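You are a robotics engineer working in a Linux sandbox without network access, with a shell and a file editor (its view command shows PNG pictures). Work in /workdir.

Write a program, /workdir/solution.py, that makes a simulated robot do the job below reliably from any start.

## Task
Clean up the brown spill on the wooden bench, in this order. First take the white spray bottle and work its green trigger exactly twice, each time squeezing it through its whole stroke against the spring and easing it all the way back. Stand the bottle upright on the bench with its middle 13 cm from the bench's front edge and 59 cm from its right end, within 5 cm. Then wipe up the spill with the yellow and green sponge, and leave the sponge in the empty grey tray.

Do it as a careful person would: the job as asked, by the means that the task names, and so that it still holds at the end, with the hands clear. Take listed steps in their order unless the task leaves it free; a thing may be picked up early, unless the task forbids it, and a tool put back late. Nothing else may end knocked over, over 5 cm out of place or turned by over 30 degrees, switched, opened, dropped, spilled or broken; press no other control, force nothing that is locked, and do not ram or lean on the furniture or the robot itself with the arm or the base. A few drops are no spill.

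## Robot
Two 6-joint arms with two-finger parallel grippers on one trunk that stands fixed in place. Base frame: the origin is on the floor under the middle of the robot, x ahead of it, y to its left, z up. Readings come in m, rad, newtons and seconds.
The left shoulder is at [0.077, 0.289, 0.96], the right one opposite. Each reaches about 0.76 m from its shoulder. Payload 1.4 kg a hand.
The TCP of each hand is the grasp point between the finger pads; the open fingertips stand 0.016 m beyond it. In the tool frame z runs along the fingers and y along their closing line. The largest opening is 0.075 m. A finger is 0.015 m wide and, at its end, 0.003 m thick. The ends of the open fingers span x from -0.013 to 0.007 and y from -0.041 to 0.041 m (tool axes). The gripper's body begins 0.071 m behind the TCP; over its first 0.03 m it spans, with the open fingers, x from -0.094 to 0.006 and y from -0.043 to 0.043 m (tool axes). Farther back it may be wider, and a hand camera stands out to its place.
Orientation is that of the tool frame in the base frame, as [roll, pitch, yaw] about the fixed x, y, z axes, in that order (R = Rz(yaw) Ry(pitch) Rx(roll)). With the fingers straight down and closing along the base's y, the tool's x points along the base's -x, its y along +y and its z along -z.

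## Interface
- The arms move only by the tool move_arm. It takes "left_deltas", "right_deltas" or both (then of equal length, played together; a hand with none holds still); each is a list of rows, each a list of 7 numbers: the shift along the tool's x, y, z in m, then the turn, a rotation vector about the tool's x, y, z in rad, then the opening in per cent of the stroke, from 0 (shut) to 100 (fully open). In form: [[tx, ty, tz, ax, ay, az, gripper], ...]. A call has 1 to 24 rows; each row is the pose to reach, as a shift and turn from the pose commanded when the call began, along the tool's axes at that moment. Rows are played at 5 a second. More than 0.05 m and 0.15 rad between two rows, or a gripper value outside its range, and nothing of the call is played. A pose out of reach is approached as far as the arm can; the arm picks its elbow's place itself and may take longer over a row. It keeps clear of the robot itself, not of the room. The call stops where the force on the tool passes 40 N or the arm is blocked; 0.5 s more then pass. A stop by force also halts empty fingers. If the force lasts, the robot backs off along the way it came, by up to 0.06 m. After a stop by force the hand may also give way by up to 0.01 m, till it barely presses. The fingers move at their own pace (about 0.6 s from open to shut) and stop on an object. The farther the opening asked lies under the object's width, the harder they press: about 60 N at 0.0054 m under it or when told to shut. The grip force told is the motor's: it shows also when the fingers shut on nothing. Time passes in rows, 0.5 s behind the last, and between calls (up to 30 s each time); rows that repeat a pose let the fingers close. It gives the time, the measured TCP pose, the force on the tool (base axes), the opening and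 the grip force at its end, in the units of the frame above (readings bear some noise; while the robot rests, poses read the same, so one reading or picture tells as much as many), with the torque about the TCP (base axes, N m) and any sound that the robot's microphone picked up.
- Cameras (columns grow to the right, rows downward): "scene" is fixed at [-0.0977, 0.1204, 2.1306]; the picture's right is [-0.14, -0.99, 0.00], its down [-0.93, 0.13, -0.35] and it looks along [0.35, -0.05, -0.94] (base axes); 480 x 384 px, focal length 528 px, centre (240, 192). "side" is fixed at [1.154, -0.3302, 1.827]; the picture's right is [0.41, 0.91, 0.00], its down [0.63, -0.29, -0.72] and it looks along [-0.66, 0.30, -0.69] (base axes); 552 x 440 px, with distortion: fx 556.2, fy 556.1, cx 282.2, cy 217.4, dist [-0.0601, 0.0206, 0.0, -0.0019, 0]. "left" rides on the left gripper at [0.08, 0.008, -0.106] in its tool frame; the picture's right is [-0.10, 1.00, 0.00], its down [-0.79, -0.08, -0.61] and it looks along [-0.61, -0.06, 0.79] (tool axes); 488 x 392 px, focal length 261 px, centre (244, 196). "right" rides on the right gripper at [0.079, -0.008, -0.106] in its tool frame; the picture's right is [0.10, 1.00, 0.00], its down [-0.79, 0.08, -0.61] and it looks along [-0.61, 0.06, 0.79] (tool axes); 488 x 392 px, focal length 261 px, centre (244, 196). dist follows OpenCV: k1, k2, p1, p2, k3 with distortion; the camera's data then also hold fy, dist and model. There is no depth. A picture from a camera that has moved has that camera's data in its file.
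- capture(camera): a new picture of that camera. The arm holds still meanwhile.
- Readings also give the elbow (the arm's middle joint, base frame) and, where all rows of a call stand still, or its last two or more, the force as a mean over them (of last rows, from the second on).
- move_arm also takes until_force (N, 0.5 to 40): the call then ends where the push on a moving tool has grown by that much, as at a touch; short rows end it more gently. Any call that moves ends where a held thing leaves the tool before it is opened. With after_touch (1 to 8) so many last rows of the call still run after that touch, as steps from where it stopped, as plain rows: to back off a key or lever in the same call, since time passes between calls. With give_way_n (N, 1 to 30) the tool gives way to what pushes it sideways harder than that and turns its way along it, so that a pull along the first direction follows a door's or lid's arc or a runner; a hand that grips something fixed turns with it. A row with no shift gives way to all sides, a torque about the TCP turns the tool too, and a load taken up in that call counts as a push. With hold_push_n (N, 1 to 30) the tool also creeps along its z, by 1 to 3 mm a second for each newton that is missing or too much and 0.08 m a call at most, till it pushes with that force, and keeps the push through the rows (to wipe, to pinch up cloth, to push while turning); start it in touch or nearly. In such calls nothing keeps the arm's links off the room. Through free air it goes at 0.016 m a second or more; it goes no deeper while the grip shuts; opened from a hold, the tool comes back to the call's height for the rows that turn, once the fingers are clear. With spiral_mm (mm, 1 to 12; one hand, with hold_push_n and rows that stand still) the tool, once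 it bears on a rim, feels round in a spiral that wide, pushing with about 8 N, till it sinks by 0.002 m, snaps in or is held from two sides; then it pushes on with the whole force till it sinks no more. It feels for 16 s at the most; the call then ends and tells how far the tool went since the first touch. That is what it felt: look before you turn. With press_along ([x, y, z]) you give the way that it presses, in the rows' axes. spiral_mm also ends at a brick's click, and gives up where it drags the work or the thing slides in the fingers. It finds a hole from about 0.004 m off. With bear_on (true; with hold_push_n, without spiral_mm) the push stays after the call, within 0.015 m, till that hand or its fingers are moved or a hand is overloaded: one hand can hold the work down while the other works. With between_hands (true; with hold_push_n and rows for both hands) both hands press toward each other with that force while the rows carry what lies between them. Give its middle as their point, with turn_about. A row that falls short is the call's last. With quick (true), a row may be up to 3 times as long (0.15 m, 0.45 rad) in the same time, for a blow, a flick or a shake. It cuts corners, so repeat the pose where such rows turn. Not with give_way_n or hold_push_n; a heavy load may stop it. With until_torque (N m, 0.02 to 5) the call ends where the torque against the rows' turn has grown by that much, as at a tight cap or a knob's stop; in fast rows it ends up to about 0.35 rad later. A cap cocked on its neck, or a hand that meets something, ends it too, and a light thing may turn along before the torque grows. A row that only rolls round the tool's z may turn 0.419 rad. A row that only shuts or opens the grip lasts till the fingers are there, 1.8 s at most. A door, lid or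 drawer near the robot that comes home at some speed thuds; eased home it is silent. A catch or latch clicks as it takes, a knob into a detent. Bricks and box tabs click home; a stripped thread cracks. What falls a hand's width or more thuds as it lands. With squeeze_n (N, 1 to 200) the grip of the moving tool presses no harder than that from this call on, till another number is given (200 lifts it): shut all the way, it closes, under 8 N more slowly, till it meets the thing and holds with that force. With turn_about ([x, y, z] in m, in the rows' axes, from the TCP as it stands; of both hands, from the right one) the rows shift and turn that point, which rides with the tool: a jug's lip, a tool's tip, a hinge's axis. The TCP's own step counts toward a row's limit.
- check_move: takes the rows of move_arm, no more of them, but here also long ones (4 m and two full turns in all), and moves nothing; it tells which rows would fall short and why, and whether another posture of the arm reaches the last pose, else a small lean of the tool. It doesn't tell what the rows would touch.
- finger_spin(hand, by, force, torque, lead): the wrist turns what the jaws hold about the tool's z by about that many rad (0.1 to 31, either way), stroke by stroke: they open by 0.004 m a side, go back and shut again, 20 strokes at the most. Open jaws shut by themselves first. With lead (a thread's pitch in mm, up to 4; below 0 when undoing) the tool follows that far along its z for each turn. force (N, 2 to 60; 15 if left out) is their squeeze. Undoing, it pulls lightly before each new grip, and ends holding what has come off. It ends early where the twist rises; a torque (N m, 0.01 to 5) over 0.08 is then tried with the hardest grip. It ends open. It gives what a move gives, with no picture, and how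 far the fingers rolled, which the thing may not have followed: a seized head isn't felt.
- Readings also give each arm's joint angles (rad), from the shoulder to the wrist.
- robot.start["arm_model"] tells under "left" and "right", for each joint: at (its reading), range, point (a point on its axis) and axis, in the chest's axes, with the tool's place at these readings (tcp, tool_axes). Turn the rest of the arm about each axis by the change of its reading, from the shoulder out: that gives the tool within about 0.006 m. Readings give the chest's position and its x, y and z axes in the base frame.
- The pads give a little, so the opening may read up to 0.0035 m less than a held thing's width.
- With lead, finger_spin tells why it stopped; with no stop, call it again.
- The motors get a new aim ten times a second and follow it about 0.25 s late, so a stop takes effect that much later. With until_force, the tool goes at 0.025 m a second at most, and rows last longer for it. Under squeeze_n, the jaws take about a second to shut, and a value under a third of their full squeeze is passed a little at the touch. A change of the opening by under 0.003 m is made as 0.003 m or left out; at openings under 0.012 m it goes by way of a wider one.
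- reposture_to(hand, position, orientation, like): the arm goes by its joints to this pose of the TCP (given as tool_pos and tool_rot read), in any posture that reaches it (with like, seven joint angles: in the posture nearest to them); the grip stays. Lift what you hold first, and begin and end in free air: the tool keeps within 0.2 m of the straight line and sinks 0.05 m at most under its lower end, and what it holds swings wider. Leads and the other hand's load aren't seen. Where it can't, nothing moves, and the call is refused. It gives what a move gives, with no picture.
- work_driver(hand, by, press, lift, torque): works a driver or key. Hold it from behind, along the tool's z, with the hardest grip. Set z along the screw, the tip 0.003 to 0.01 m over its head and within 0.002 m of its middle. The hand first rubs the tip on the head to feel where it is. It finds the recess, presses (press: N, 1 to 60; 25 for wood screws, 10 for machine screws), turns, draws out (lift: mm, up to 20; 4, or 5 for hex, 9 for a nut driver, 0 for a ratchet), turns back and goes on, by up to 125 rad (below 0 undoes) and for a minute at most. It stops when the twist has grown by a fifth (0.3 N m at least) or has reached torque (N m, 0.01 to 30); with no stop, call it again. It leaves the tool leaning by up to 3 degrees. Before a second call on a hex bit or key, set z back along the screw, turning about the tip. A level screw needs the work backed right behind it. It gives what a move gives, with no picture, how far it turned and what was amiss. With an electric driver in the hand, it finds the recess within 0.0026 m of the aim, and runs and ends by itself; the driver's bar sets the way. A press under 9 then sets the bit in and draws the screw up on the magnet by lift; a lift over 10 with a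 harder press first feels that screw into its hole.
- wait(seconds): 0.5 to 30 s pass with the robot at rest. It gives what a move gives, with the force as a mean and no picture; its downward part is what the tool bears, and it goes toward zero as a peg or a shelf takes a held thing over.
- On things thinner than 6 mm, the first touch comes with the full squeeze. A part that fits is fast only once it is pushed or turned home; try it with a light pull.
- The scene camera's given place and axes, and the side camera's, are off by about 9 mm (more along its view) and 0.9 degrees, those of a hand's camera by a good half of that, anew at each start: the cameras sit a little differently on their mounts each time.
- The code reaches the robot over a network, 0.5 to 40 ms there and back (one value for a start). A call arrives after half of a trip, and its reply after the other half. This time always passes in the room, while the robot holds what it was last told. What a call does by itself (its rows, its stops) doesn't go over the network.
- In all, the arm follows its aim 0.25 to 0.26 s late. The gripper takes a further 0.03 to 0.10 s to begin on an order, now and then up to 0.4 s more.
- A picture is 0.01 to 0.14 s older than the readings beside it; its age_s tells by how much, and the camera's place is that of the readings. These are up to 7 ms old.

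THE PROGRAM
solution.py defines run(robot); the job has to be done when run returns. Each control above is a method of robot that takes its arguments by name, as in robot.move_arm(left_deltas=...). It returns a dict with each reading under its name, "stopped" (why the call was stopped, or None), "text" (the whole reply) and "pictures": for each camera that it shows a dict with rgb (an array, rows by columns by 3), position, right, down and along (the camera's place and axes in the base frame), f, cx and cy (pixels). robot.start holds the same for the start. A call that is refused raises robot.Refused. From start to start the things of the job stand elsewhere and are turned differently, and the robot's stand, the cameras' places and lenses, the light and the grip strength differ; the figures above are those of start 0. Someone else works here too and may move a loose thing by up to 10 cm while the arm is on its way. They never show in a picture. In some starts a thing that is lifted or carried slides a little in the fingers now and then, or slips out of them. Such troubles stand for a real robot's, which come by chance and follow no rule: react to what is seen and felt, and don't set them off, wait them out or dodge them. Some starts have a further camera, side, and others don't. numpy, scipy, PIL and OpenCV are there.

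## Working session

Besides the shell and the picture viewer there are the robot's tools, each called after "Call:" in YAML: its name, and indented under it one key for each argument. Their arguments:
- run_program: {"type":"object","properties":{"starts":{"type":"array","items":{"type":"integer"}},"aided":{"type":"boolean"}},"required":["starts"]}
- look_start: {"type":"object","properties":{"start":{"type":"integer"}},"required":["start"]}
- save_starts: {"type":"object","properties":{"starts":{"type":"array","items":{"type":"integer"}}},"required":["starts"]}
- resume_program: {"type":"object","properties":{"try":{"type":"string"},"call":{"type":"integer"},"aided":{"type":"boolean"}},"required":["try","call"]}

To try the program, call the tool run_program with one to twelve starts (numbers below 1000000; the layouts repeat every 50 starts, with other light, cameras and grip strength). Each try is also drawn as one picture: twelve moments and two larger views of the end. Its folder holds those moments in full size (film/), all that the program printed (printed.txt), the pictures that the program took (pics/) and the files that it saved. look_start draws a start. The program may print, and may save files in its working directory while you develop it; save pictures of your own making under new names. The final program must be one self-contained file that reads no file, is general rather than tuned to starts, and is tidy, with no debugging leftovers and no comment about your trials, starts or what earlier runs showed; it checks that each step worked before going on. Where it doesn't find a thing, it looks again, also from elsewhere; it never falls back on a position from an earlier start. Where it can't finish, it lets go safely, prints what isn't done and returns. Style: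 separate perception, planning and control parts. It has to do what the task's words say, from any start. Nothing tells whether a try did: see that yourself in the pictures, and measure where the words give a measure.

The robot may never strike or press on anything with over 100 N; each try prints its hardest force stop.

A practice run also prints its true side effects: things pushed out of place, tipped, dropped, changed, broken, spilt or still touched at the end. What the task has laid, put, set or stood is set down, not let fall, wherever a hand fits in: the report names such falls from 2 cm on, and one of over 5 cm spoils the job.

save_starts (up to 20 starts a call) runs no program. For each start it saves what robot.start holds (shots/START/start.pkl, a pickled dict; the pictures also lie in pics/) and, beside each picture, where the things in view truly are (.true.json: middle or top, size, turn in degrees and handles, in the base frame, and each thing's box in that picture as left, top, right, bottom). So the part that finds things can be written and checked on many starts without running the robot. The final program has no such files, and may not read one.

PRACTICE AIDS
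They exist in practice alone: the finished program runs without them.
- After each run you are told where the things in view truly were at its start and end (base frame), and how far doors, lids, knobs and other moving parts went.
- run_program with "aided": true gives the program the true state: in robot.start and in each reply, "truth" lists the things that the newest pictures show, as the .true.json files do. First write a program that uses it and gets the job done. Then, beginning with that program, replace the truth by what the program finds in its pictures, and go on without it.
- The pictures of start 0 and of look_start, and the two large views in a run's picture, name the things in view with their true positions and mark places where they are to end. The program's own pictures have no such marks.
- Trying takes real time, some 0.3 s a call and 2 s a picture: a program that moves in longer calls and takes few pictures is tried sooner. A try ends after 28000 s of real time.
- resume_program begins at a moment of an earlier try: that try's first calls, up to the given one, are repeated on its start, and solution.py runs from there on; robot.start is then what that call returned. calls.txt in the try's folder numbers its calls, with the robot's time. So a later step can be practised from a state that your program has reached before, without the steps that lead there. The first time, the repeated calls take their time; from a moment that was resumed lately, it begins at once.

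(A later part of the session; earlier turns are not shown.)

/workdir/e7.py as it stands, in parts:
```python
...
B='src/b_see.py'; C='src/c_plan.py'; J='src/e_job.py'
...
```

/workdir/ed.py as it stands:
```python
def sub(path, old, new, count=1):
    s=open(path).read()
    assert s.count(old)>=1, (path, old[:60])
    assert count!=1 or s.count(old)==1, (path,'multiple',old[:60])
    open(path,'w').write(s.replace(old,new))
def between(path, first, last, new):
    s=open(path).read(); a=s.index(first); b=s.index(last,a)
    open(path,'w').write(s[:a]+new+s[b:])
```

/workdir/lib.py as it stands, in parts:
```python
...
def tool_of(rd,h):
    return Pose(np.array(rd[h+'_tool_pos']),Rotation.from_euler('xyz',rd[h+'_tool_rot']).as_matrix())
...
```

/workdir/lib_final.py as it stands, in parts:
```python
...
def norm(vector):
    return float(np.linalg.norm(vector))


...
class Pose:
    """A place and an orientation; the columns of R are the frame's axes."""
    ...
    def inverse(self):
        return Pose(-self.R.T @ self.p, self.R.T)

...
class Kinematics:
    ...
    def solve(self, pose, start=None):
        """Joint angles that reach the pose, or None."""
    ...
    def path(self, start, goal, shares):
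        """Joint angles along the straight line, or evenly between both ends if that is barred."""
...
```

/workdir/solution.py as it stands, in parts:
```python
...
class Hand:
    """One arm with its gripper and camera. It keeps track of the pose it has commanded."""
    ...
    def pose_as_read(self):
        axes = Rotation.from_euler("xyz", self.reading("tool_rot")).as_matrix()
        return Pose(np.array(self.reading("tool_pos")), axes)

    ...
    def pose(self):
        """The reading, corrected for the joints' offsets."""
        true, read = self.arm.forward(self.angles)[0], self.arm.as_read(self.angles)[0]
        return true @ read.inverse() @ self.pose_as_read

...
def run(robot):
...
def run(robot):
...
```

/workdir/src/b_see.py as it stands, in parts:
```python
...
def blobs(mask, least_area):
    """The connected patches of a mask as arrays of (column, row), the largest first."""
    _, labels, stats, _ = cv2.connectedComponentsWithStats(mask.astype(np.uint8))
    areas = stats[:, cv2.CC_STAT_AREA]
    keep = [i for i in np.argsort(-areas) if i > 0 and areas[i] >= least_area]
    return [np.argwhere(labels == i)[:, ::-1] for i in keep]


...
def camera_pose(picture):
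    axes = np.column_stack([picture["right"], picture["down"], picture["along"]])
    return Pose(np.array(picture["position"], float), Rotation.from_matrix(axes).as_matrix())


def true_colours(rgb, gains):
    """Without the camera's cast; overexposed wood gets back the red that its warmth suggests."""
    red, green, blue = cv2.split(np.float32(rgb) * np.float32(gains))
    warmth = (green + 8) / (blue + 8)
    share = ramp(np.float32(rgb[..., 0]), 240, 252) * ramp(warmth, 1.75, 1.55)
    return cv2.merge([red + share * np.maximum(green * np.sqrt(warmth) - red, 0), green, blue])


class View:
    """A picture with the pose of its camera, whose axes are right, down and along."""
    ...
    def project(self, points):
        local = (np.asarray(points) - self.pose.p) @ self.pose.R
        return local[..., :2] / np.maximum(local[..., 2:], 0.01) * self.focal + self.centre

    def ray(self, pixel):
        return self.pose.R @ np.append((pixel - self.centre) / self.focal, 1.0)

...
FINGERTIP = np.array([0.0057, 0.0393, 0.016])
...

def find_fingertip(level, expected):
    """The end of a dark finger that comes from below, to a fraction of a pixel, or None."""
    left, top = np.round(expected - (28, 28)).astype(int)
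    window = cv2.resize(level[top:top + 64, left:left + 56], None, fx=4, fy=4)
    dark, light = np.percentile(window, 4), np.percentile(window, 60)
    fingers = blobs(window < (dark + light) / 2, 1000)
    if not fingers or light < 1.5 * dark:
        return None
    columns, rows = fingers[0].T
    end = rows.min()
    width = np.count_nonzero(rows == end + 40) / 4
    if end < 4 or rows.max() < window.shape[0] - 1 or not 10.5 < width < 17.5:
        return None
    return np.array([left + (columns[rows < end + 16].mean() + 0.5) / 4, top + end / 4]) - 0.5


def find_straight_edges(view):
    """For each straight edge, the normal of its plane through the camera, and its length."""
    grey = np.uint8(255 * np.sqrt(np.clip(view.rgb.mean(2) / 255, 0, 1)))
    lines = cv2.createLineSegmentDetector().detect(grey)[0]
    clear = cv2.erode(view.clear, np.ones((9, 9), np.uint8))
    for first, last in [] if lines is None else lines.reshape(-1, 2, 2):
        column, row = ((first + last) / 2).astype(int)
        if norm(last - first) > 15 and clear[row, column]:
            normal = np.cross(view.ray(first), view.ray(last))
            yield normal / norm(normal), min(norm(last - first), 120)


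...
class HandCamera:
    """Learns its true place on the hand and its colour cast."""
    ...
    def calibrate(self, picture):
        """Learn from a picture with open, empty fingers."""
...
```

```bash
cd /workdir; python lg.py runs/045_start218 92 140 ls | cut -c1-150; python nv.py runs/045_start218 v/a.png 5 0.55 90 260
```

```text
92 move l13 |[0.575 0.07  0.796] h-31 d57 w=0.0281 ff=6 F=[-8  4  1]
93 move l6 |[0.569 0.073 0.765] h-32 d59 w=0.0283 ff=7 F=[-6  2  5]
94 move l8 |[ 0.515 -0.025  0.765] h-25 d58 w=0.0283 ff=7 F=[-6  9  5]
95 move l8 |[0.562 0.053 0.764] h-38 d58 w=0.0281 ff=7 F=[-10   2   6]
96 move l8 |[ 0.537 -0.033  0.764] h-25 d59 w=0.0283 ff=7 F=[-6  8  6]
97 move l8 |[0.584 0.039 0.764] h-38 d58 w=0.0281 ff=6 F=[-10   1   5]
98 move l8 |[ 0.561 -0.047  0.765] h-24 d59 w=0.0281 ff=6 F=[-6  9  5]
99 move l8 |[0.607 0.026 0.765] h-38 d58 w=0.0281 ff=6 F=[-11   2   4]
100 move l8 |[ 0.562 -0.051  0.766] h-25 d58 w=0.0281 ff=7 F=[-5  6  5]
101 move l8 |[0.588 0.029 0.763] h-39 d56 w=0.0281 ff=6 F=[ 6 -6  4]
102 move l8 |[ 0.528 -0.026  0.764] h-24 d56 w=0.0283 ff=7 F=[4 2 3]
103 move l8 |[0.581 0.038 0.764] h-39 d58 w=0.0281 ff=7 F=[-9  1  5]
104 move l5 |[0.592 0.057 0.779] h-32 d59 w=0.025 ff=6 F=[ 2 -2 -2]
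105 move l8 |[0.527 0.125 0.782] h-22 d59 w=0.001 ff=0 F=[0 1 0] STOP stopped in row 8 (left hand): the held thing left the tool; 
106 move l15 |[0.527 0.125 0.782] h-21 d59 w=0.0749 ff=0 F=[-2  1  0]
107 move l6 |[0.524 0.127 0.819] h-22 d59 w=0.0749 ff=0 F=[ 1  0 -2]
108 move l4 |[0.524 0.127 0.899] h-22 d60 w=0.0749 ff=0 F=[-2  0 -4]
109 move l18 |[0.392 0.38  0.958] h13 d59 w=0.0749 ff=0 F=[ 7 -1  2]
110 capt cam=left
111 move l6 |[0.476 0.402 0.887] h12 d63 w=0.0749 ff=0 F=[-5 -2  0]
112 capt cam=left
113 move l14 |[0.379 0.232 0.957] h-13 d59 w=0.0749 ff=0 F=[ 6 -2  2]
114 capt cam=left
115 move l9 |[0.479 0.131 0.898] h-23 d63 w=0.0749 ff=0 F=[-5  3 -1]
116 capt cam=left
117 move l6 |[0.493 0.124 0.845] h-28 d57 w=0.0749 ff=0 F=[-1  0  2]
118 move l2 |[0.491 0.125 0.837] h-28 d57 w=0.0749 ff=0 F=[ 1 -1  0]
119 capt cam=left
120 move l3 |[0.507 0.12  0.805] h-28 d57 w=0.0749 ff=0 F=[1 0 1]
121 move l2 |[0.509 0.12  0.8  ] h-28 d57 w=0.0749 ff=0 F=[-4  1  1]
122 capt cam=left
123 move l5 |[0.527 0.111 0.768] h-29 d57 w=0.0749 ff=0 F=[-5  2  2]
124 move l2 |[0.528 0.109 0.764] h-29 d57 w=0.0749 ff=0 F=[-5  2  4]
125 move l3 squ=10.0 |[0.538 0.11  0.769] h-26 d56 w=0.0058 ff=14 F=[-2  1  3]
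126 move l3 |[0.532 0.112 0.775] h-27 d57 w=0.0058 ff=14 F=[ 1 -1 -3]
127 move l5 |[0.579 0.072 0.8  ] h-30 d57 w=0.0058 ff=13 F=[-6  3  1]
128 move l6 |[0.572 0.077 0.766] h-30 d59 w=0.0058 ff=13 F=[-9  4  5]
129 move l8 |[ 0.516 -0.025  0.767] h-26 d58 w=0.0058 ff=13 F=[-1  6  6]
130 move l8 |[0.559 0.065 0.756] h-35 d60 w=0.0031 ff=5 F=[-3 -1  2]
131 move l8 |[ 0.532 -0.035  0.765] h-26 d59 w=0.0 ff=45 F=[-6  8  5]
132 move l8 |[0.568 0.047 0.747] h-31 d62 w=0.0 ff=44 F=[1 0 0] STOP stopped in row 7 (left hand): the held thing left the tool; 
133 move l15 |[0.568 0.048 0.746] h-31 d62 w=0.0749 ff=0 F=[1 0 0]
134 move l9 |[0.564 0.049 0.819] h-31 d63 w=0.0749 ff=0 F=[-7  4 -3]
135 move l4 |[0.569 0.046 0.916] h-31 d61 w=0.0749 ff=0 F=[ 4 -1  1]
136 move l23 |[0.392 0.38  0.958] h13 d59 w=0.0749 ff=0 F=[4 1 0]
137 capt cam=left
138 move l6 |[0.479 0.401 0.888] h13 d63 w=0.0749 ff=0 F=[-6 -1 -1]
139 capt cam=left
140 move l14 |[0.381 0.233 0.958] h-13 d59 w=0.0749 ff=0 F=[ 1  1 -1]
110 find_tray [0.53  0.416 0.757] h=33 lean=1.6 o=0.97 e=168.7
112 find_tray [0.535 0.416 0.748] h=34 lean=1.5 o=0.97 e=179.9
114 find_sponge [0.527 0.109 0.759] h=-29 lean=2.9 o=0.96 e=57.0
116 find_sponge [0.533 0.103 0.751] h=-28 lean=3.4 o=0.97 e=63.7
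119 track_sponge [0.533 0.107 0.747] h=-28 lean=3.5 o=0.97 e=54.6
122 track_sponge [0.534 0.107 0.743] h=-28 lean=3.7 o=0.97 e=49.6
137 find_tray [0.53  0.415 0.758] h=33 lean=1.7 o=0.96 e=169.1
139 find_tray [0.535 0.415 0.747] h=34 lean=1.5 o=0.97 e=179.6
141 find_sponge [ 0.545 -0.043  0.747] h=-18 lean=0.8 o=0.95 e=62.4
143 find_sponge [ 0.545 -0.044  0.745] h=-19 lean=1.4 o=0.96 e=65.4
148 track_sponge [ 0.539 -0.046  0.746] h=-18 lean=1.6 o=0.97 e=58.2
153 track_sponge [ 0.539 -0.045  0.742] h=-18 lean=1.9 o=0.96 e=51.9
176 find_tray [0.529 0.416 0.757] h=33 lean=1.4 o=0.96 e=167.7
178 find_tray [0.534 0.415 0.747] h=34 lean=1.5 o=0.97 e=180.1
180 find_sponge [0.529 0.108 0.751] h=-17 lean=0.9 o=0.96 e=59.2
182 find_sponge [0.529 0.107 0.749] h=-18 lean=3.1 o=0.97 e=64.1
185 track_sponge [0.526 0.106 0.746] h=-17 lean=3.3 o=0.97 e=54.8
188 track_sponge [0.527 0.105 0.742] h=-18 lean=3.6 o=0.97 e=50.4
211 find_tray [0.53  0.416 0.756] h=33 lean=1.4 o=0.96 e=168.1
213 find_tray [0.534 0.415 0.748] h=34 lean=1.3 o=0.96 e=179.1
215 find_sponge [0.525 0.103 0.754] h=-24 lean=2.7 o=0.96 e=58.3
217 find_sponge [0.527 0.1   0.75 ] h=-25 lean=3.0 o=0.97 e=64.0
220 track_sponge [0.525 0.101 0.747] h=-25 lean=3.2 o=0.97 e=54.2
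223 track_sponge [0.526 0.1   0.742] h=-25 lean=3.4 o=0.97 e=50.9
235 sponge_clings <class 'numpy.bool'>
238 find_tray [0.53  0.416 0.757] h=33 lean=1.4 o=0.97 e=167.5
240 find_tray [0.535 0.415 0.747] h=34 lean=1.4 o=0.96 e=179.8
242 find_sponge [0.521 0.089 0.751] h=-6 lean=0.6 o=0.96 e=63.3
244 find_sponge [0.523 0.086 0.747] h=-7 lean=1.5 o=0.96 e=64.9
247 track_sponge [0.516 0.082 0.746] h=-6 lean=1.8 o=0.97 e=58.2
250 track_sponge [0.516 0.082 0.742] h=-6 lean=2.2 o=0.96 e=51.2
260 find_tray [0.53  0.415 0.756] h=33 lean=1.3 o=0.96 e=168.5
```

View /workdir/v/a.png

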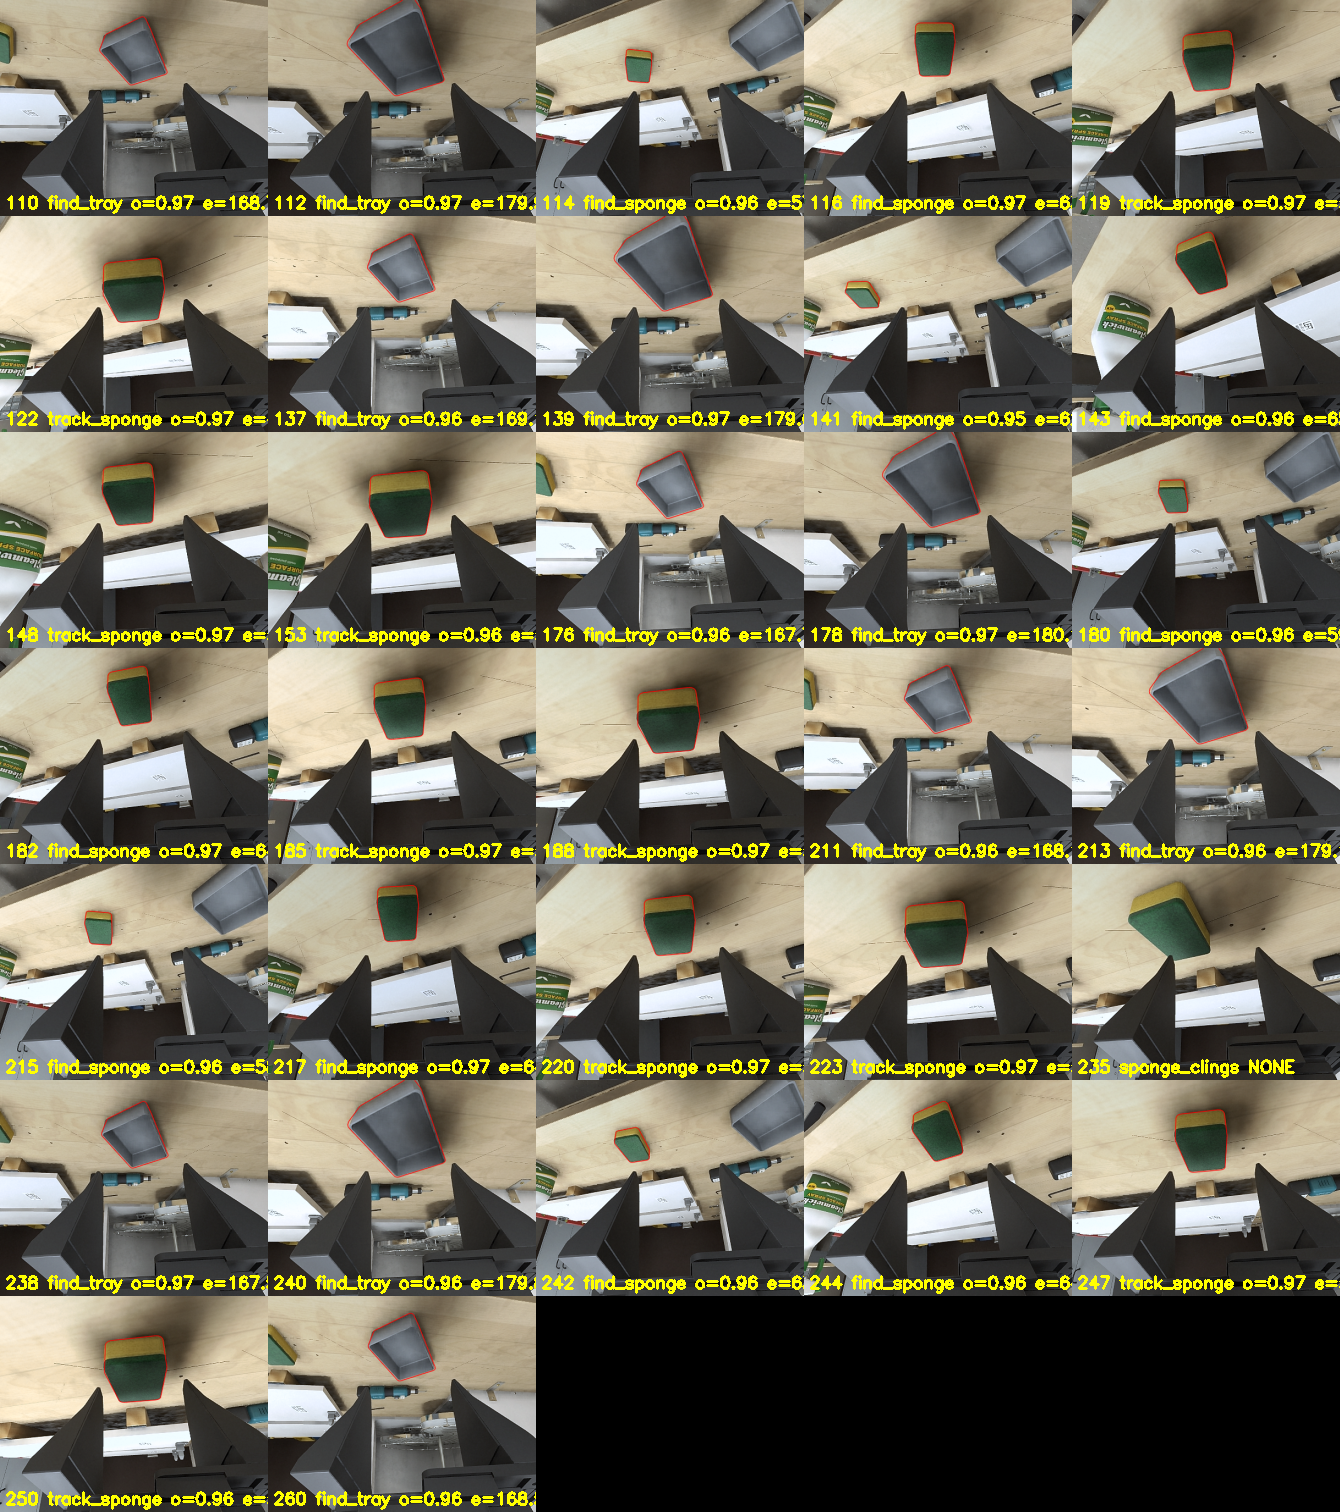

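```bash
cd /workdir; cat > replay.py <<'E'
import pickle,glob,sys,cv2,numpy as np
class End(BaseException): pass
class Replay:
    class Refused(Exception): pass
    def __init__(s,run):
        s.log=pickle.load(open(run+'/log.pkl','rb')); s.start=s.log[0][2]; s.i=0
        s.pics=[p for p in sorted(glob.glob(run+'/pics/*.png')) if '/000_' not in p]; s.k=0
    def __getattr__(s,n):
        def f(**k):
            s.i+=1
            if s.i>=len(s.log) or s.log[s.i][0]!=n: raise End
            r=s.log[s.i][2]
            if n=='capture':
                r['pictures'][k['camera']]['rgb']=cv2.imread(s.pics[s.k])[...,::-1].copy(); s.k+=1
            return r
        return f
def load(run):
    g={}; src=open(run+'/solution.py').read().split('import pickle as _pickle')[0]; exec(compile(src,'s','exec'),sys.modules['__main__'].__dict__)
E
cat > t46.py <<'E'
from replay import *
run_=sys.argv[1]; load(run_); np.set_printoptions(suppress=True,precision=1,linewidth=200)
R=Replay(run_); _so=Hand.set_opening
def so(self,opening,*a,**k):
    if k.get('squeeze_n')==10:
        c=self.camera; out=f"{run_[5:]} mount-given {1000*(c.mount.p-c.given_mount.p)} offs {np.degrees(self.arm.offsets)} corr-read {1000*(self.pose.p-self.pose_as_read.p)} z {self.pose.p[2]:.4f}"
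        _so(self,opening,*a,**k); print(out,'w',self.width); raise End
    return _so(self,opening,*a,**k)
Hand.set_opening=so
try: run(R)
except End: pass
E
nproc; ls -d runs/045_* runs/037_start140 runs/037_start134 runs/038_start200 runs/037_start142 runs/038_start146 | OMP_NUM_THREADS=1 xargs -P 8 -n 1 python t46.py | grep -v Setback | sort
```

```text
2
037_start134 mount-given [1.1 1.2 1.2] offs [ 1.1  1.4 -1.8  1.5  1.  -4.7] corr-read [ 2.7 -2.5 -4.5] z 0.7514 w 0.0388
037_start140 mount-given [-0.7 -2.5  1.7] offs [-0.4  2.7 -3.   3.4 -0.7  0.3] corr-read [-0.4  0.6 -9.7] z 0.7518 w 0.0356
037_start142 mount-given [-4.9  1.1 -1.1] offs [-0.5 -3.1  3.  -3.3 -0.4  1.9] corr-read [10.4  2.  16.6] z 0.7547 w 0.0437
038_start146 mount-given [ 3.3  5.1 -2. ] offs [-0.4 -3.2  3.4 -3.8 -0.5  1.2] corr-read [ 2.1  0.1 12.8] z 0.7485 w 0.0458
038_start200 mount-given [-6.8 -2.8 11.1] offs [ 0.5  2.6 -3.   3.6  1.6  2.6] corr-read [-0.1 -0.1 -8.6] z 0.7504 w 0.0378
045_start207 mount-given [-3.7  1.7  3.8] offs [ 0.2 -1.   0.9 -1.   0.8  1.5] corr-read [-0.1 -0.1  3.3] z 0.7502 w 0.0403
045_start208 mount-given [-0.1  3.1 -0.3] offs [ 1.  -0.2  0.  -0.1  1.9 -0.2] corr-read [ 0.4 -2.5  0.1] z 0.7490 w 0.0408
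045_start209 mount-given [-0.9 -0.9 -0.7] offs [ 0.5 -2.9  2.6 -3.2  0.9  0.1] corr-read [ 4.2 -2.7 14. ] z 0.7543 w 0.0426
045_start210 mount-given [ 0.6  5.2 -5.7] offs [-0.3 -0.2  0.3 -0.3 -0.7 -0.4] corr-read [0.2 0.5 0.8] z 0.7513 w 0.0385
045_start211 mount-given [ 2.  -0.7 -8.2] offs [-0.9 -3.9  4.5 -4.8 -1.5  1.6] corr-read [ 2.7  0.2 12.3] z 0.7538 w 0.0444
045_start212 mount-given [ 2.5 -1.3  2.5] offs [ 0.9 -2.7  2.7 -3.2  1.8  0.3] corr-read [ 3.7 -2.4  8.4] z 0.7515 w 0.0448
045_start213 mount-given [ 2.   2.5 -1. ] offs [ 0.5  2.6 -2.7  3.3  1.4  2.1] corr-read [ -4.6  -0.8 -13.4] z 0.7479 w 0.0381
045_start214 mount-given [-0.5 -3.1 -2.3] offs [ 0.6  0.3 -0.4  0.4  0.9 -0.7] corr-read [-0.5 -1.3 -0.3] z 0.7495 w 0.0423
045_start215 mount-given [ 3.2  2.  -3.8] offs [ 1.1  2.  -2.5  2.7  2.3  0.4] corr-read [-4.  -1.7 -9.4] z 0.7462 w 0.0429
045_start216 mount-given [-6.1  1.2  0.4] offs [ 0.3  2.7 -2.6  2.7 -0.1 -2.7] corr-read [-4.7  0.7 -9. ] z 0.7449 w 0.0404
045_start217 mount-given [ 8.3  0.7 -9. ] offs [-1.2 -1.   1.3 -1.2 -1.9  1.6] corr-read [0.5 2.8 3.2] z 0.7498 w 0.0424
045_start218 mount-given [0. 0. 0.] offs [-0.1  2.1 -2.3  2.7  0.4  2.2] corr-read [-0.9  1.  -8.6] z 0.7528 w 0.0331
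```

```bash
cd /workdir; cat > t47.py <<'E'
from lib import *
import json
def pics(run,h):
    log=pickle.load(open(run+'/log.pkl','rb')); st=log[0][2]
    yield st['pictures'][h],tool_of(st,h)
    files=[p for p in sorted(glob.glob(run+'/pics/*.png')) if '/000_' not in p]; k=0; rd=st
    for n,kw,r in log[1:]:
        if 'left_tool_pos' in r: rd=r
        if n=='capture':
            if kw['camera']==h:
                p=r['pictures'][h]; p['rgb']=cv2.imread(files[k])[...,::-1].copy(); yield p,tool_of(rd,h)
            k+=1
def analyse(run,h,n=5):
    it=pics(run,h); out=[]; cam=None
    for p,tool in itertools.islice(it,n):
        cam=cam or HandCamera(p,tool)
        cam.calibrate(p)
        view=View(p,cam.given_mount); tips=np.array([FINGERTIP, FINGERTIP * (1, -1, 1)]); exp=view.project(tips)
        px=[find_fingertip(cam.brightest,q) for q in exp]
        if any(q is None for q in px): out.append([None if q is None else np.round(q-e,1).tolist() for q,e in zip(px,exp)]); continue
        rays=[view.ray(q)/norm(view.ray(q)) for q in px]; across=[np.eye(3)-np.outer(r,r) for r in rays]
        place=np.linalg.solve(sum(across),sum(a@t for a,t in zip(across,tips))); out.append(np.round(1000*(place-cam.given_mount.p),1).tolist())
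    return out,cam,exp
if __name__=='__main__':
    out,cam,exp=analyse(sys.argv[1],sys.argv[2]); print(*out,sep='\n')
    img=cv2.cvtColor(cam.brightest.clip(0,255).astype(np.uint8),cv2.COLOR_GRAY2BGR)
    for q in exp: cv2.circle(img,tuple(q.astype(int)),2,(0,0,255),-1)
    cv2.imwrite('v/a.png',cv2.resize(img[100:300,100:400],None,fx=2,fy=2))
E
python t47.py runs/045_start218 left; python lg.py runs/045_start218 44 62 l | cut -c1-130
```

```text
[-10.4, -7.3, 10.2]
[-10.4, -7.2, 10.3]
[-10.4, -7.2, 10.3]
[-10.4, -7.2, 10.4]
[-10.4, -7.2, 10.3]
44 move l2 |[ 0.484 -0.152  0.946] h-22 d-7 w=0.0749 ff=0 F=[-1  0  0]
45 move l2 |[ 0.485 -0.151  0.946] h-22 d-7 w=0.0749 ff=0 F=[ 2 -5 -2]
46 capt cam=left
47 move l4 |[ 0.504 -0.159  0.954] h-22 d-7 w=0.0749 ff=0 F=[-6  7  4]
48 move l2 |[ 0.509 -0.16   0.95 ] h-22 d-7 w=0.0749 ff=0 F=[ 0 -1  0]
49 move l2 |[ 0.509 -0.16   0.95 ] h-22 d-7 w=0.0749 ff=0 F=[-2  3  2]
50 move l2 |[ 0.509 -0.16   0.948] h-22 d-7 w=0.0749 ff=0 F=[ 1 -1  0]
51 move l3 |[ 0.508 -0.161  0.948] h-22 d-7 w=0.072 ff=0 F=[-1  1  1]
52 move l12 squ=30 |[ 0.505 -0.167  0.948] h-24 d-7 w=0.0425 ff=8 F=[ 0 -1  0] heard click
53 move l12 |[ 0.509 -0.16   0.946] h-22 d-6 w=0.0715 ff=0 F=[ 0 -1  0]
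54 move l2 |[ 0.509 -0.16   0.946] h-22 d-6 w=0.0715 ff=0 F=[ 0 -1  0]
55 move l12 squ=30 |[ 0.506 -0.165  0.946] h-24 d-7 w=0.043 ff=8 F=[-1  0  1] heard click
56 move l12 |[ 0.509 -0.16   0.944] h-23 d-6 w=0.0722 ff=0 F=[ 0 -1  0]
57 move l3 |[ 0.509 -0.16   0.944] h-22 d-6 w=0.0749 ff=0 F=[-1  0  1]
58 move l7 |[ 0.443 -0.128  0.93 ] h-22 d-5 w=0.0749 ff=0 F=[ 2 -2 -2]
59 move l5 |[ 0.44  -0.029  0.985] h-22 d-6 w=0.0749 ff=0 F=[ 3 -5 -4]
60 move l24 |[0.292 0.248 1.052] h-5 d62 w=0.0749 ff=0 F=[-4  0 -4]
61 move l4 |[0.282 0.269 1.057] h-2 d68 w=0.0749 ff=0 F=[-2  0 -2]
62 move r24 |[0.282 0.27  1.057] h-2 d68 w=0.0749 ff=0 F=[-1  0 -2]
```

```bash
cd /workdir; python lg.py runs/045_start218 224 229 ls | cut -c1-130; cat > t48.py <<'E'
from t47 import *
A=[]
for run in sys.argv[1:]:
    for h in ('left','right'):
        out,cam,exp=analyse(run,h)
        ok=np.array([o for o in out if len(o)==3])
        if len(out[-1])!=3 or np.ptp(ok,axis=0).max()>2.5 or norm(out[-1])>13 or len(ok)<4: print(run,h,out)
        if len(ok): A.append(ok[-1])
A=np.array(A); print(len(A),A.mean(0),A.std(0),np.sort(np.linalg.norm(A,axis=1))[-8:])
E
python t48.py runs/03[25678]_* runs/045_*
```

```text
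224 move l5 |[0.52  0.103 0.768] h-26 d57 w=0.0749 ff=0 F=[-5  2  3]
225 move l2 |[0.521 0.102 0.764] h-26 d57 w=0.0749 ff=0 F=[-4  2  3]
226 move l3 squ=10.0 |[0.526 0.1   0.767] h-25 d56 w=0.0175 ff=6 F=[-2  1  3]
227 move l3 |[0.532 0.106 0.776] h-23 d56 w=0.0127 ff=3 F=[-1  1  1] STOP stopped in row 3 (left hand): the force on the tool pass
228 move l3 |[0.524 0.106 0.803] h-24 d58 w=0.0048 ff=6 F=[ 6 -1 -5]
229 move l3 |[0.523 0.122 0.804] h-23 d59 w=0.0048 ff=5 F=[ 4 -2 -2]
runs/032_start104 left [[None, [0.6, 9.5]], [None, [0.6, 9.5]], [None, [0.6, 9.5]], [None, [0.6, 9.5]], [None, [0.6, 9.5]]]
runs/032_start106 left [[None, None], [None, [7.3, 8.1]], [None, [7.3, 8.1]], [None, [7.3, 8.1]], [None, [7.3, 8.1]]]
runs/032_start106 right [[None, [-2.8, 7.4]], [None, [-2.8, 7.4]], [10.8, 7.7, -20.6], [None, [-2.7, 7.6]], [None, [-2.7, 7.6]]]
runs/032_start107 left [[None, [9.8, 6.2]], [None, [9.8, 6.2]], [1.7, -5.8, 3.9], [1.7, -5.9, 3.9], [1.7, -5.9, 3.9]]
runs/035_start119 left [[None, [9.8, 2.5]], [None, [9.8, 2.3]], [4.9, -3.6, -3.7], [4.9, -3.6, -3.7], [4.9, -3.6, -3.7]]
runs/035_start121 left [[-14.0, -6.3, 17.3], [None, [-0.4, 2.7]], [-4.5, -3.0, 9.5], [-4.5, -3.0, 9.5], [-4.5, -3.0, 9.5]]
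runs/036_start123 left [[None, [-13.5, -11.0]], [None, [-13.6, -11.0]], [-9.4, 4.1, 3.3], [-9.4, 4.1, 3.3], [-9.4, 4.1, 3.2]]
runs/036_start124 right [[None, [-5.8, -1.0]], [None, [-5.8, -1.0]], [-1.3, 2.5, 1.5], [-1.3, 2.5, 1.6], [-1.3, 2.5, 1.6]]
runs/036_start125 right [[None, None], [None, [13.8, 10.2]], [None, [13.8, 10.2]], [None, [13.7, 10.4]], [None, [13.7, 10.4]]]
runs/036_start129 right [[None, None], [None, None], [[2.6, 9.6], None], [8.3, -4.8, -4.1], [8.3, -4.8, -4.1]]
runs/036_start132 left [[None, [5.8, -0.2]], [None, [5.9, -0.4]], [0.7, -3.2, -0.2], [0.7, -3.2, -0.2], [0.7, -3.2, -0.2]]
runs/037_start133 left [[None, [-2.2, -3.6]], [None, [-2.2, -3.6]], [-3.7, 0.1, 1.1], [-3.7, 0.1, 1.1], [-3.7, 0.1, 1.1]]
runs/037_start135 right [[-7.0, 0.1, 11.0], [-7.0, 0.1, 11.0], [-7.0, 0.1, 11.0], [-7.0, 0.1, 11.0], [-7.0, 0.1, 11.0]]
runs/038_start200 left [[-6.8, -2.8, 11.2], [-6.8, -2.7, 10.9], [-6.8, -2.8, 11.0], [-6.8, -2.7, 11.0], [-6.8, -2.7, 11.0]]
runs/038_start203 right [[-12.9, 4.2, 4.6], [-12.9, 4.2, 4.6], [-12.9, 4.2, 4.6], [-12.9, 4.2, 4.6], [-12.9, 4.2, 4.6]]
runs/045_start209 right [[-0.1, -0.8, -17.9], [None, [-12.4, -15.4]], [-8.6, 5.6, 0.7], [-9.4, 6.2, 2.6], [-9.4, 6.2, 2.6]]
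runs/045_start211 right [[None, None], [None, [0.7, 13.8]], [2.6, -2.0, 8.4], [2.6, -2.0, 8.4], [2.6, -2.0, 8.4]]
runs/045_start218 left [[-10.4, -7.3, 10.2], [-10.4, -7.2, 10.3], [-10.4, -7.2, 10.3], [-10.4, -7.2, 10.4], [-10.4, -7.2, 10.3]]
141 [-1.3404 -0.1106  0.644 ] [4.2096 3.2736 4.7507] [11.8004 12.1955 12.2617 13.0388 13.211  14.3252 16.3123 24.5008]
```

```bash
cd /workdir; cat > t49.py <<'E'
from t47 import *
ims=[]
for spec in sys.argv[1:]:
    run,h,n=spec.split(':'); out,cam,exp=analyse('runs/'+run,h,int(n))
    row=[]
    for q in exp:
        l,t=np.round(q-(28,28)).astype(int); w=cam.brightest[t:t+64,l:l+56]; big=cv2.resize(w,None,fx=4,fy=4)
        dark,light=np.percentile(big,4),np.percentile(big,60)
        img=cv2.cvtColor(big.clip(0,255).astype(np.uint8),cv2.COLOR_GRAY2BGR)
        cs,_=cv2.findContours(np.uint8(big<(dark+light)/2),cv2.RETR_LIST,cv2.CHAIN_APPROX_NONE); cv2.drawContours(img,cs,-1,(0,255,0),1)
        f=find_fingertip(cam.brightest,q)
        if f is not None: cv2.circle(img,tuple(((f-(l,t)+.5)*4).astype(int)),3,(0,0,255),-1)
        cv2.putText(img,f'{run[9:]}{h[0]}{n} {dark:.0f} {light:.0f}',(3,14),0,.5,(0,255,255),1); row.append(img)
    ims.append(np.hstack(row))
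while len(ims)%3: ims.append(ims[0]*0)
cv2.imwrite('v/a.png',np.vstack([np.hstack(ims[i:i+3]) for i in range(0,len(ims),3)]))
E
python t49.py 032_start104:left:3 032_start106:left:3 032_start106:right:3 032_start106:right:5 036_start125:right:5 035_start121:left:1 045_start209:right:1 045_start209:right:3 045_start218:left:3
```

```text
(no output)
```

View /workdir/v/a.png

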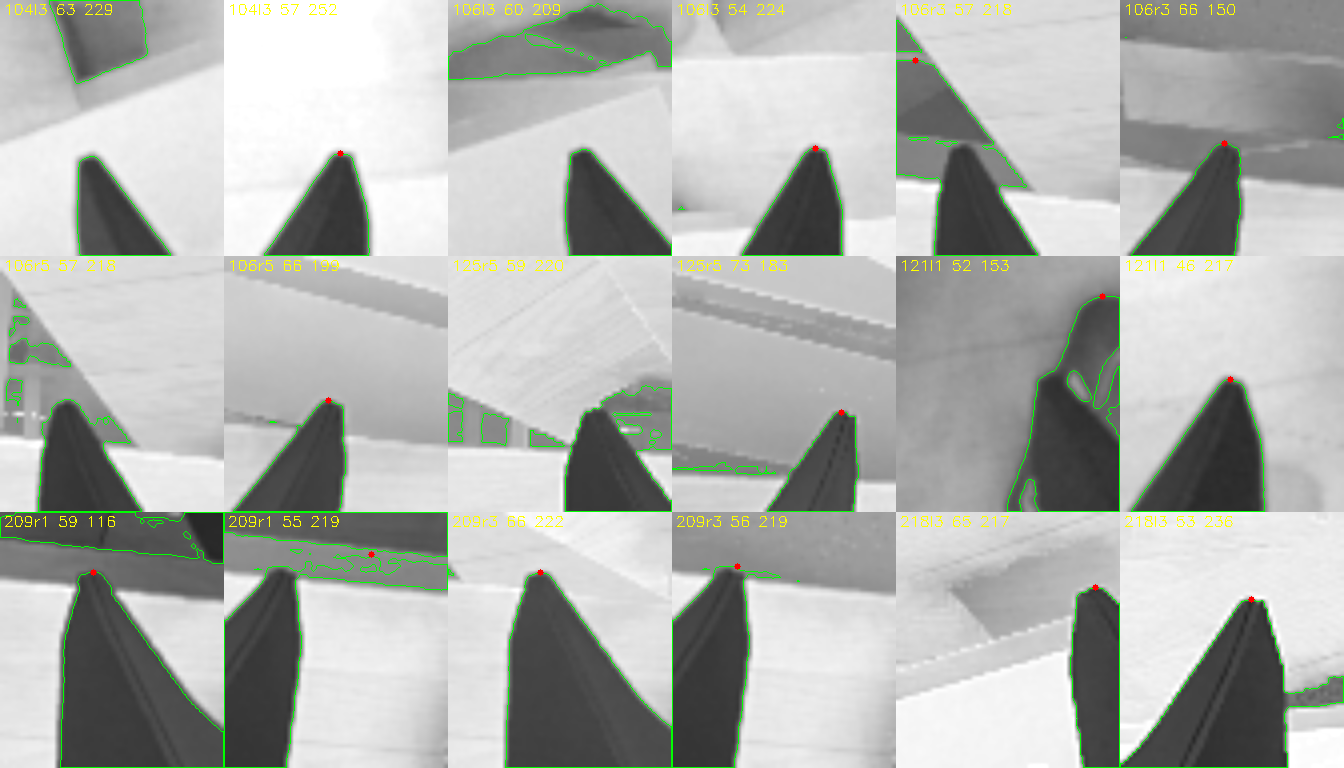

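```bash
cd /workdir; cp -r src src_045; python - <<'E'
from ed import *
between('src/b_see.py','def find_fingertip(level, expected):','def find_straight_edges','''def find_fingertip(level, expected):
    """The end of a dark finger that comes from below, to a fraction of a pixel, or None."""
    zoom = 4
    left, top = np.round(expected - (40, 32)).astype(int)
    window = cv2.resize(level[top:top + 76, left:left + 80], None, fx=zoom, fy=zoom)
    dark = np.percentile(window[-8 * zoom:], 15)
    fingers = [blob for blob in blobs(window < 1.45 * dark, 1000)
               if blob[:, 1].max() == len(window) - 1]
    if not fingers:
        return None
    core = np.zeros_like(window)
    core[fingers[0][:, 1], fingers[0][:, 0]] = 1
    column, row = fingers[0][0]
    if row < 6 * zoom:
        return None
    light = np.median(window[row - 5 * zoom:row - 3 * zoom, column])
    rows, columns = np.nonzero(cv2.dilate(core, np.ones((11, 11))) * (window < (dark + light) / 2))
    end = rows.min()
    width = np.count_nonzero(rows == end + 10 * zoom) / zoom
    if light < 1.7 * dark or not 10.5 < width < 17.5:
        return None
    middle = columns[rows < end + 4 * zoom].mean() + 0.5
    return np.array([left + middle / zoom, top + end / zoom]) - 0.5


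''')
E
cat > t50.py <<'E'
from t47 import *
import re
old={}; s=open('src_045/b_see.py').read(); a=s.index('def find_fingertip'); b=s.index('def find_straight_edges'); exec(s[a:b].replace('find_fingertip','old_tip'))
def place(view,px,tips):
    if any(q is None for q in px): return None
    rays=[view.ray(q)/norm(view.ray(q)) for q in px]; across=[np.eye(3)-np.outer(r,r) for r in rays]
    p=np.linalg.solve(sum(across),sum(a@t for a,t in zip(across,tips))); return np.append(1000*(p-view.pose.p),1000*norm(across[0]@(tips[0]-p)))
if not os.path.exists('tips.pkl'):
    D=[]
    for run in sorted(glob.glob('runs/03[25678]_*')+glob.glob('runs/045_*')+glob.glob('runs/02[3-9]_*')):
        if not os.path.exists(run+'/log.pkl'): continue
        for h in ('left','right'):
            L=[]
            for p,tool in itertools.islice(pics(run,h),3 if h=='left' else 5):
                L.append(true_colours(np.asarray(p['rgb']),1.0).max(2)[100:300].astype(np.float16))
                if len(L)==1: m=tool.inverse()@camera_pose(p); meta={'rgb':np.zeros((2,2,3)),'f':p['f'],'cx':p['cx'],'cy':p['cy']-100}
            D.append((run,h,m.p,m.R,meta,L))
    pickle.dump(D,open('tips.pkl','wb'))
tips=np.array([FINGERTIP, FINGERTIP * (1, -1, 1)]); diffs=[]; res=[]; spread=[]; nold=nnew=0; D=pickle.load(open('tips.pkl','rb'))
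for run,h,p,R,meta,L in D:
    view=View(meta,Pose(p,R)); exp=view.project(tips); B=np.maximum.accumulate(np.array(L,np.float32))
    new=[place(view,[find_fingertip(b,q) for q in exp],tips) for b in B]; o=place(view,[old_tip(B[-1],q) for q in exp],tips)
    ok=np.array([n for n in new if n is not None]); nold+=o is None; nnew+=new[-1] is None
    if new[-1] is not None: res.append(new[-1][3])
    if o is not None and new[-1] is not None: diffs.append(new[-1]-o)
    if new[-1] is None or np.ptp(ok,axis=0).max()>3.5 or (o is not None and norm(new[-1]-o)>2.5): print(run[5:],h,[None if n is None else np.round(n,1).tolist() for n in new],'old',None if o is None else np.round(o,1))
print(len(D),'fail old',nold,'new',nnew,'diff',np.mean(diffs,0),np.std(diffs,0),'resid',np.percentile(res,[50,90,99,100]))
E
python t50.py
```

```text
023_start21 left [[-7.5, -6.3, 15.8, 0.2], [-3.3, -3.7, 8.8, 0.4], [-2.5, -3.3, 7.8, 0.2]] old [-2.6 -3.3  7.8  0.3]
026_start21 left [[-7.5, -6.3, 15.8, 0.2], [-3.2, -3.6, 8.5, 0.4], [-2.5, -3.3, 7.8, 0.3]] old [-2.5 -3.3  7.7  0.3]
028_start47 left [[-15.7, -7.2, 21.7, 5.2], [4.3, 1.8, -0.4, 0.0], [4.3, 1.8, -0.4, 0.0]] old [ 4.3  1.8 -0.4  0. ]
032_start102 left [[-17.4, -7.9, 29.0, 1.2], [0.2, 3.6, 2.2, 0.1], [0.2, 3.6, 2.2, 0.1]] old [0.2 3.6 2.2 0.1]
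036_start124 left [[-14.3, -8.2, 25.9, 1.3], [2.8, 2.3, 0.6, 0.2], [2.8, 2.3, 0.6, 0.2]] old [2.8 2.3 0.6 0.2]
045_start218 left [None, None, None] old [-10.4  -7.2  10.3   0.3]
256 fail old 6 new 1 diff [0.0038 0.0006 0.0053 0.005 ] [0.0292 0.0109 0.0476 0.0443] resid [0.1414 0.3641 0.6577 0.7317]
```

```bash
cd /workdir; cat > t51.py <<'E'
from lib import *
tips=np.array([FINGERTIP, FINGERTIP * (1, -1, 1)]); D=pickle.load(open('tips.pkl','rb')); S=[]
for run,h,p,R,meta,L in D:
    view=View(meta,Pose(p,R)); level=np.max(np.array(L,np.float32),0)
    for q in view.project(tips):
        zoom=4; left, top = np.round(q - (40, 32)).astype(int)
        window = cv2.resize(level[top:top + 76, left:left + 80], None, fx=zoom, fy=zoom)
        dark = np.percentile(window[-8 * zoom:], 15)
        fingers = [blob for blob in blobs(window < 1.45 * dark, 1000) if blob[:, 1].max() == len(window) - 1]
        core = np.zeros_like(window); core[fingers[0][:, 1], fingers[0][:, 0]] = 1; column, row = fingers[0][0]
        light = np.median(window[row - 5 * zoom:row - 3 * zoom, column])
        rows, columns = np.nonzero(cv2.dilate(core, np.ones((11, 11))) * (window < (dark + light) / 2)); end = rows.min()
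        S.append((dark,light/dark,np.count_nonzero(rows == end + 10 * zoom) / zoom,(row-end)/4,column/4-40,row/4-32,(window[-32:]<1.45*dark).mean()))
        if '218' in run and h=='left': print(np.array(S[-1]))
print(np.percentile(S,[0,1,50,99,100],axis=0))
E
python t51.py
```

```text
[63.8594  2.9107 17.75    0.25   20.5    -8.75    0.2539]
[52.      4.5541 15.25    0.5     3.75   -5.75    0.5647]
[[ 35.1094   2.3603  11.25     0.     -21.5    -17.75     0.2539]
 [ 39.3379   2.5126  12.25     0.25   -14.695  -12.4725   0.2663]
 [ 57.7344   3.8494  14.5      0.75    -0.5      1.25     0.442 ]
 [ 80.7483   5.3038  16.5      1.25    14.7225  18.2225   0.6187]
 [ 95.8125   5.8737  17.75     1.25    20.5     19.       0.6641]]
```

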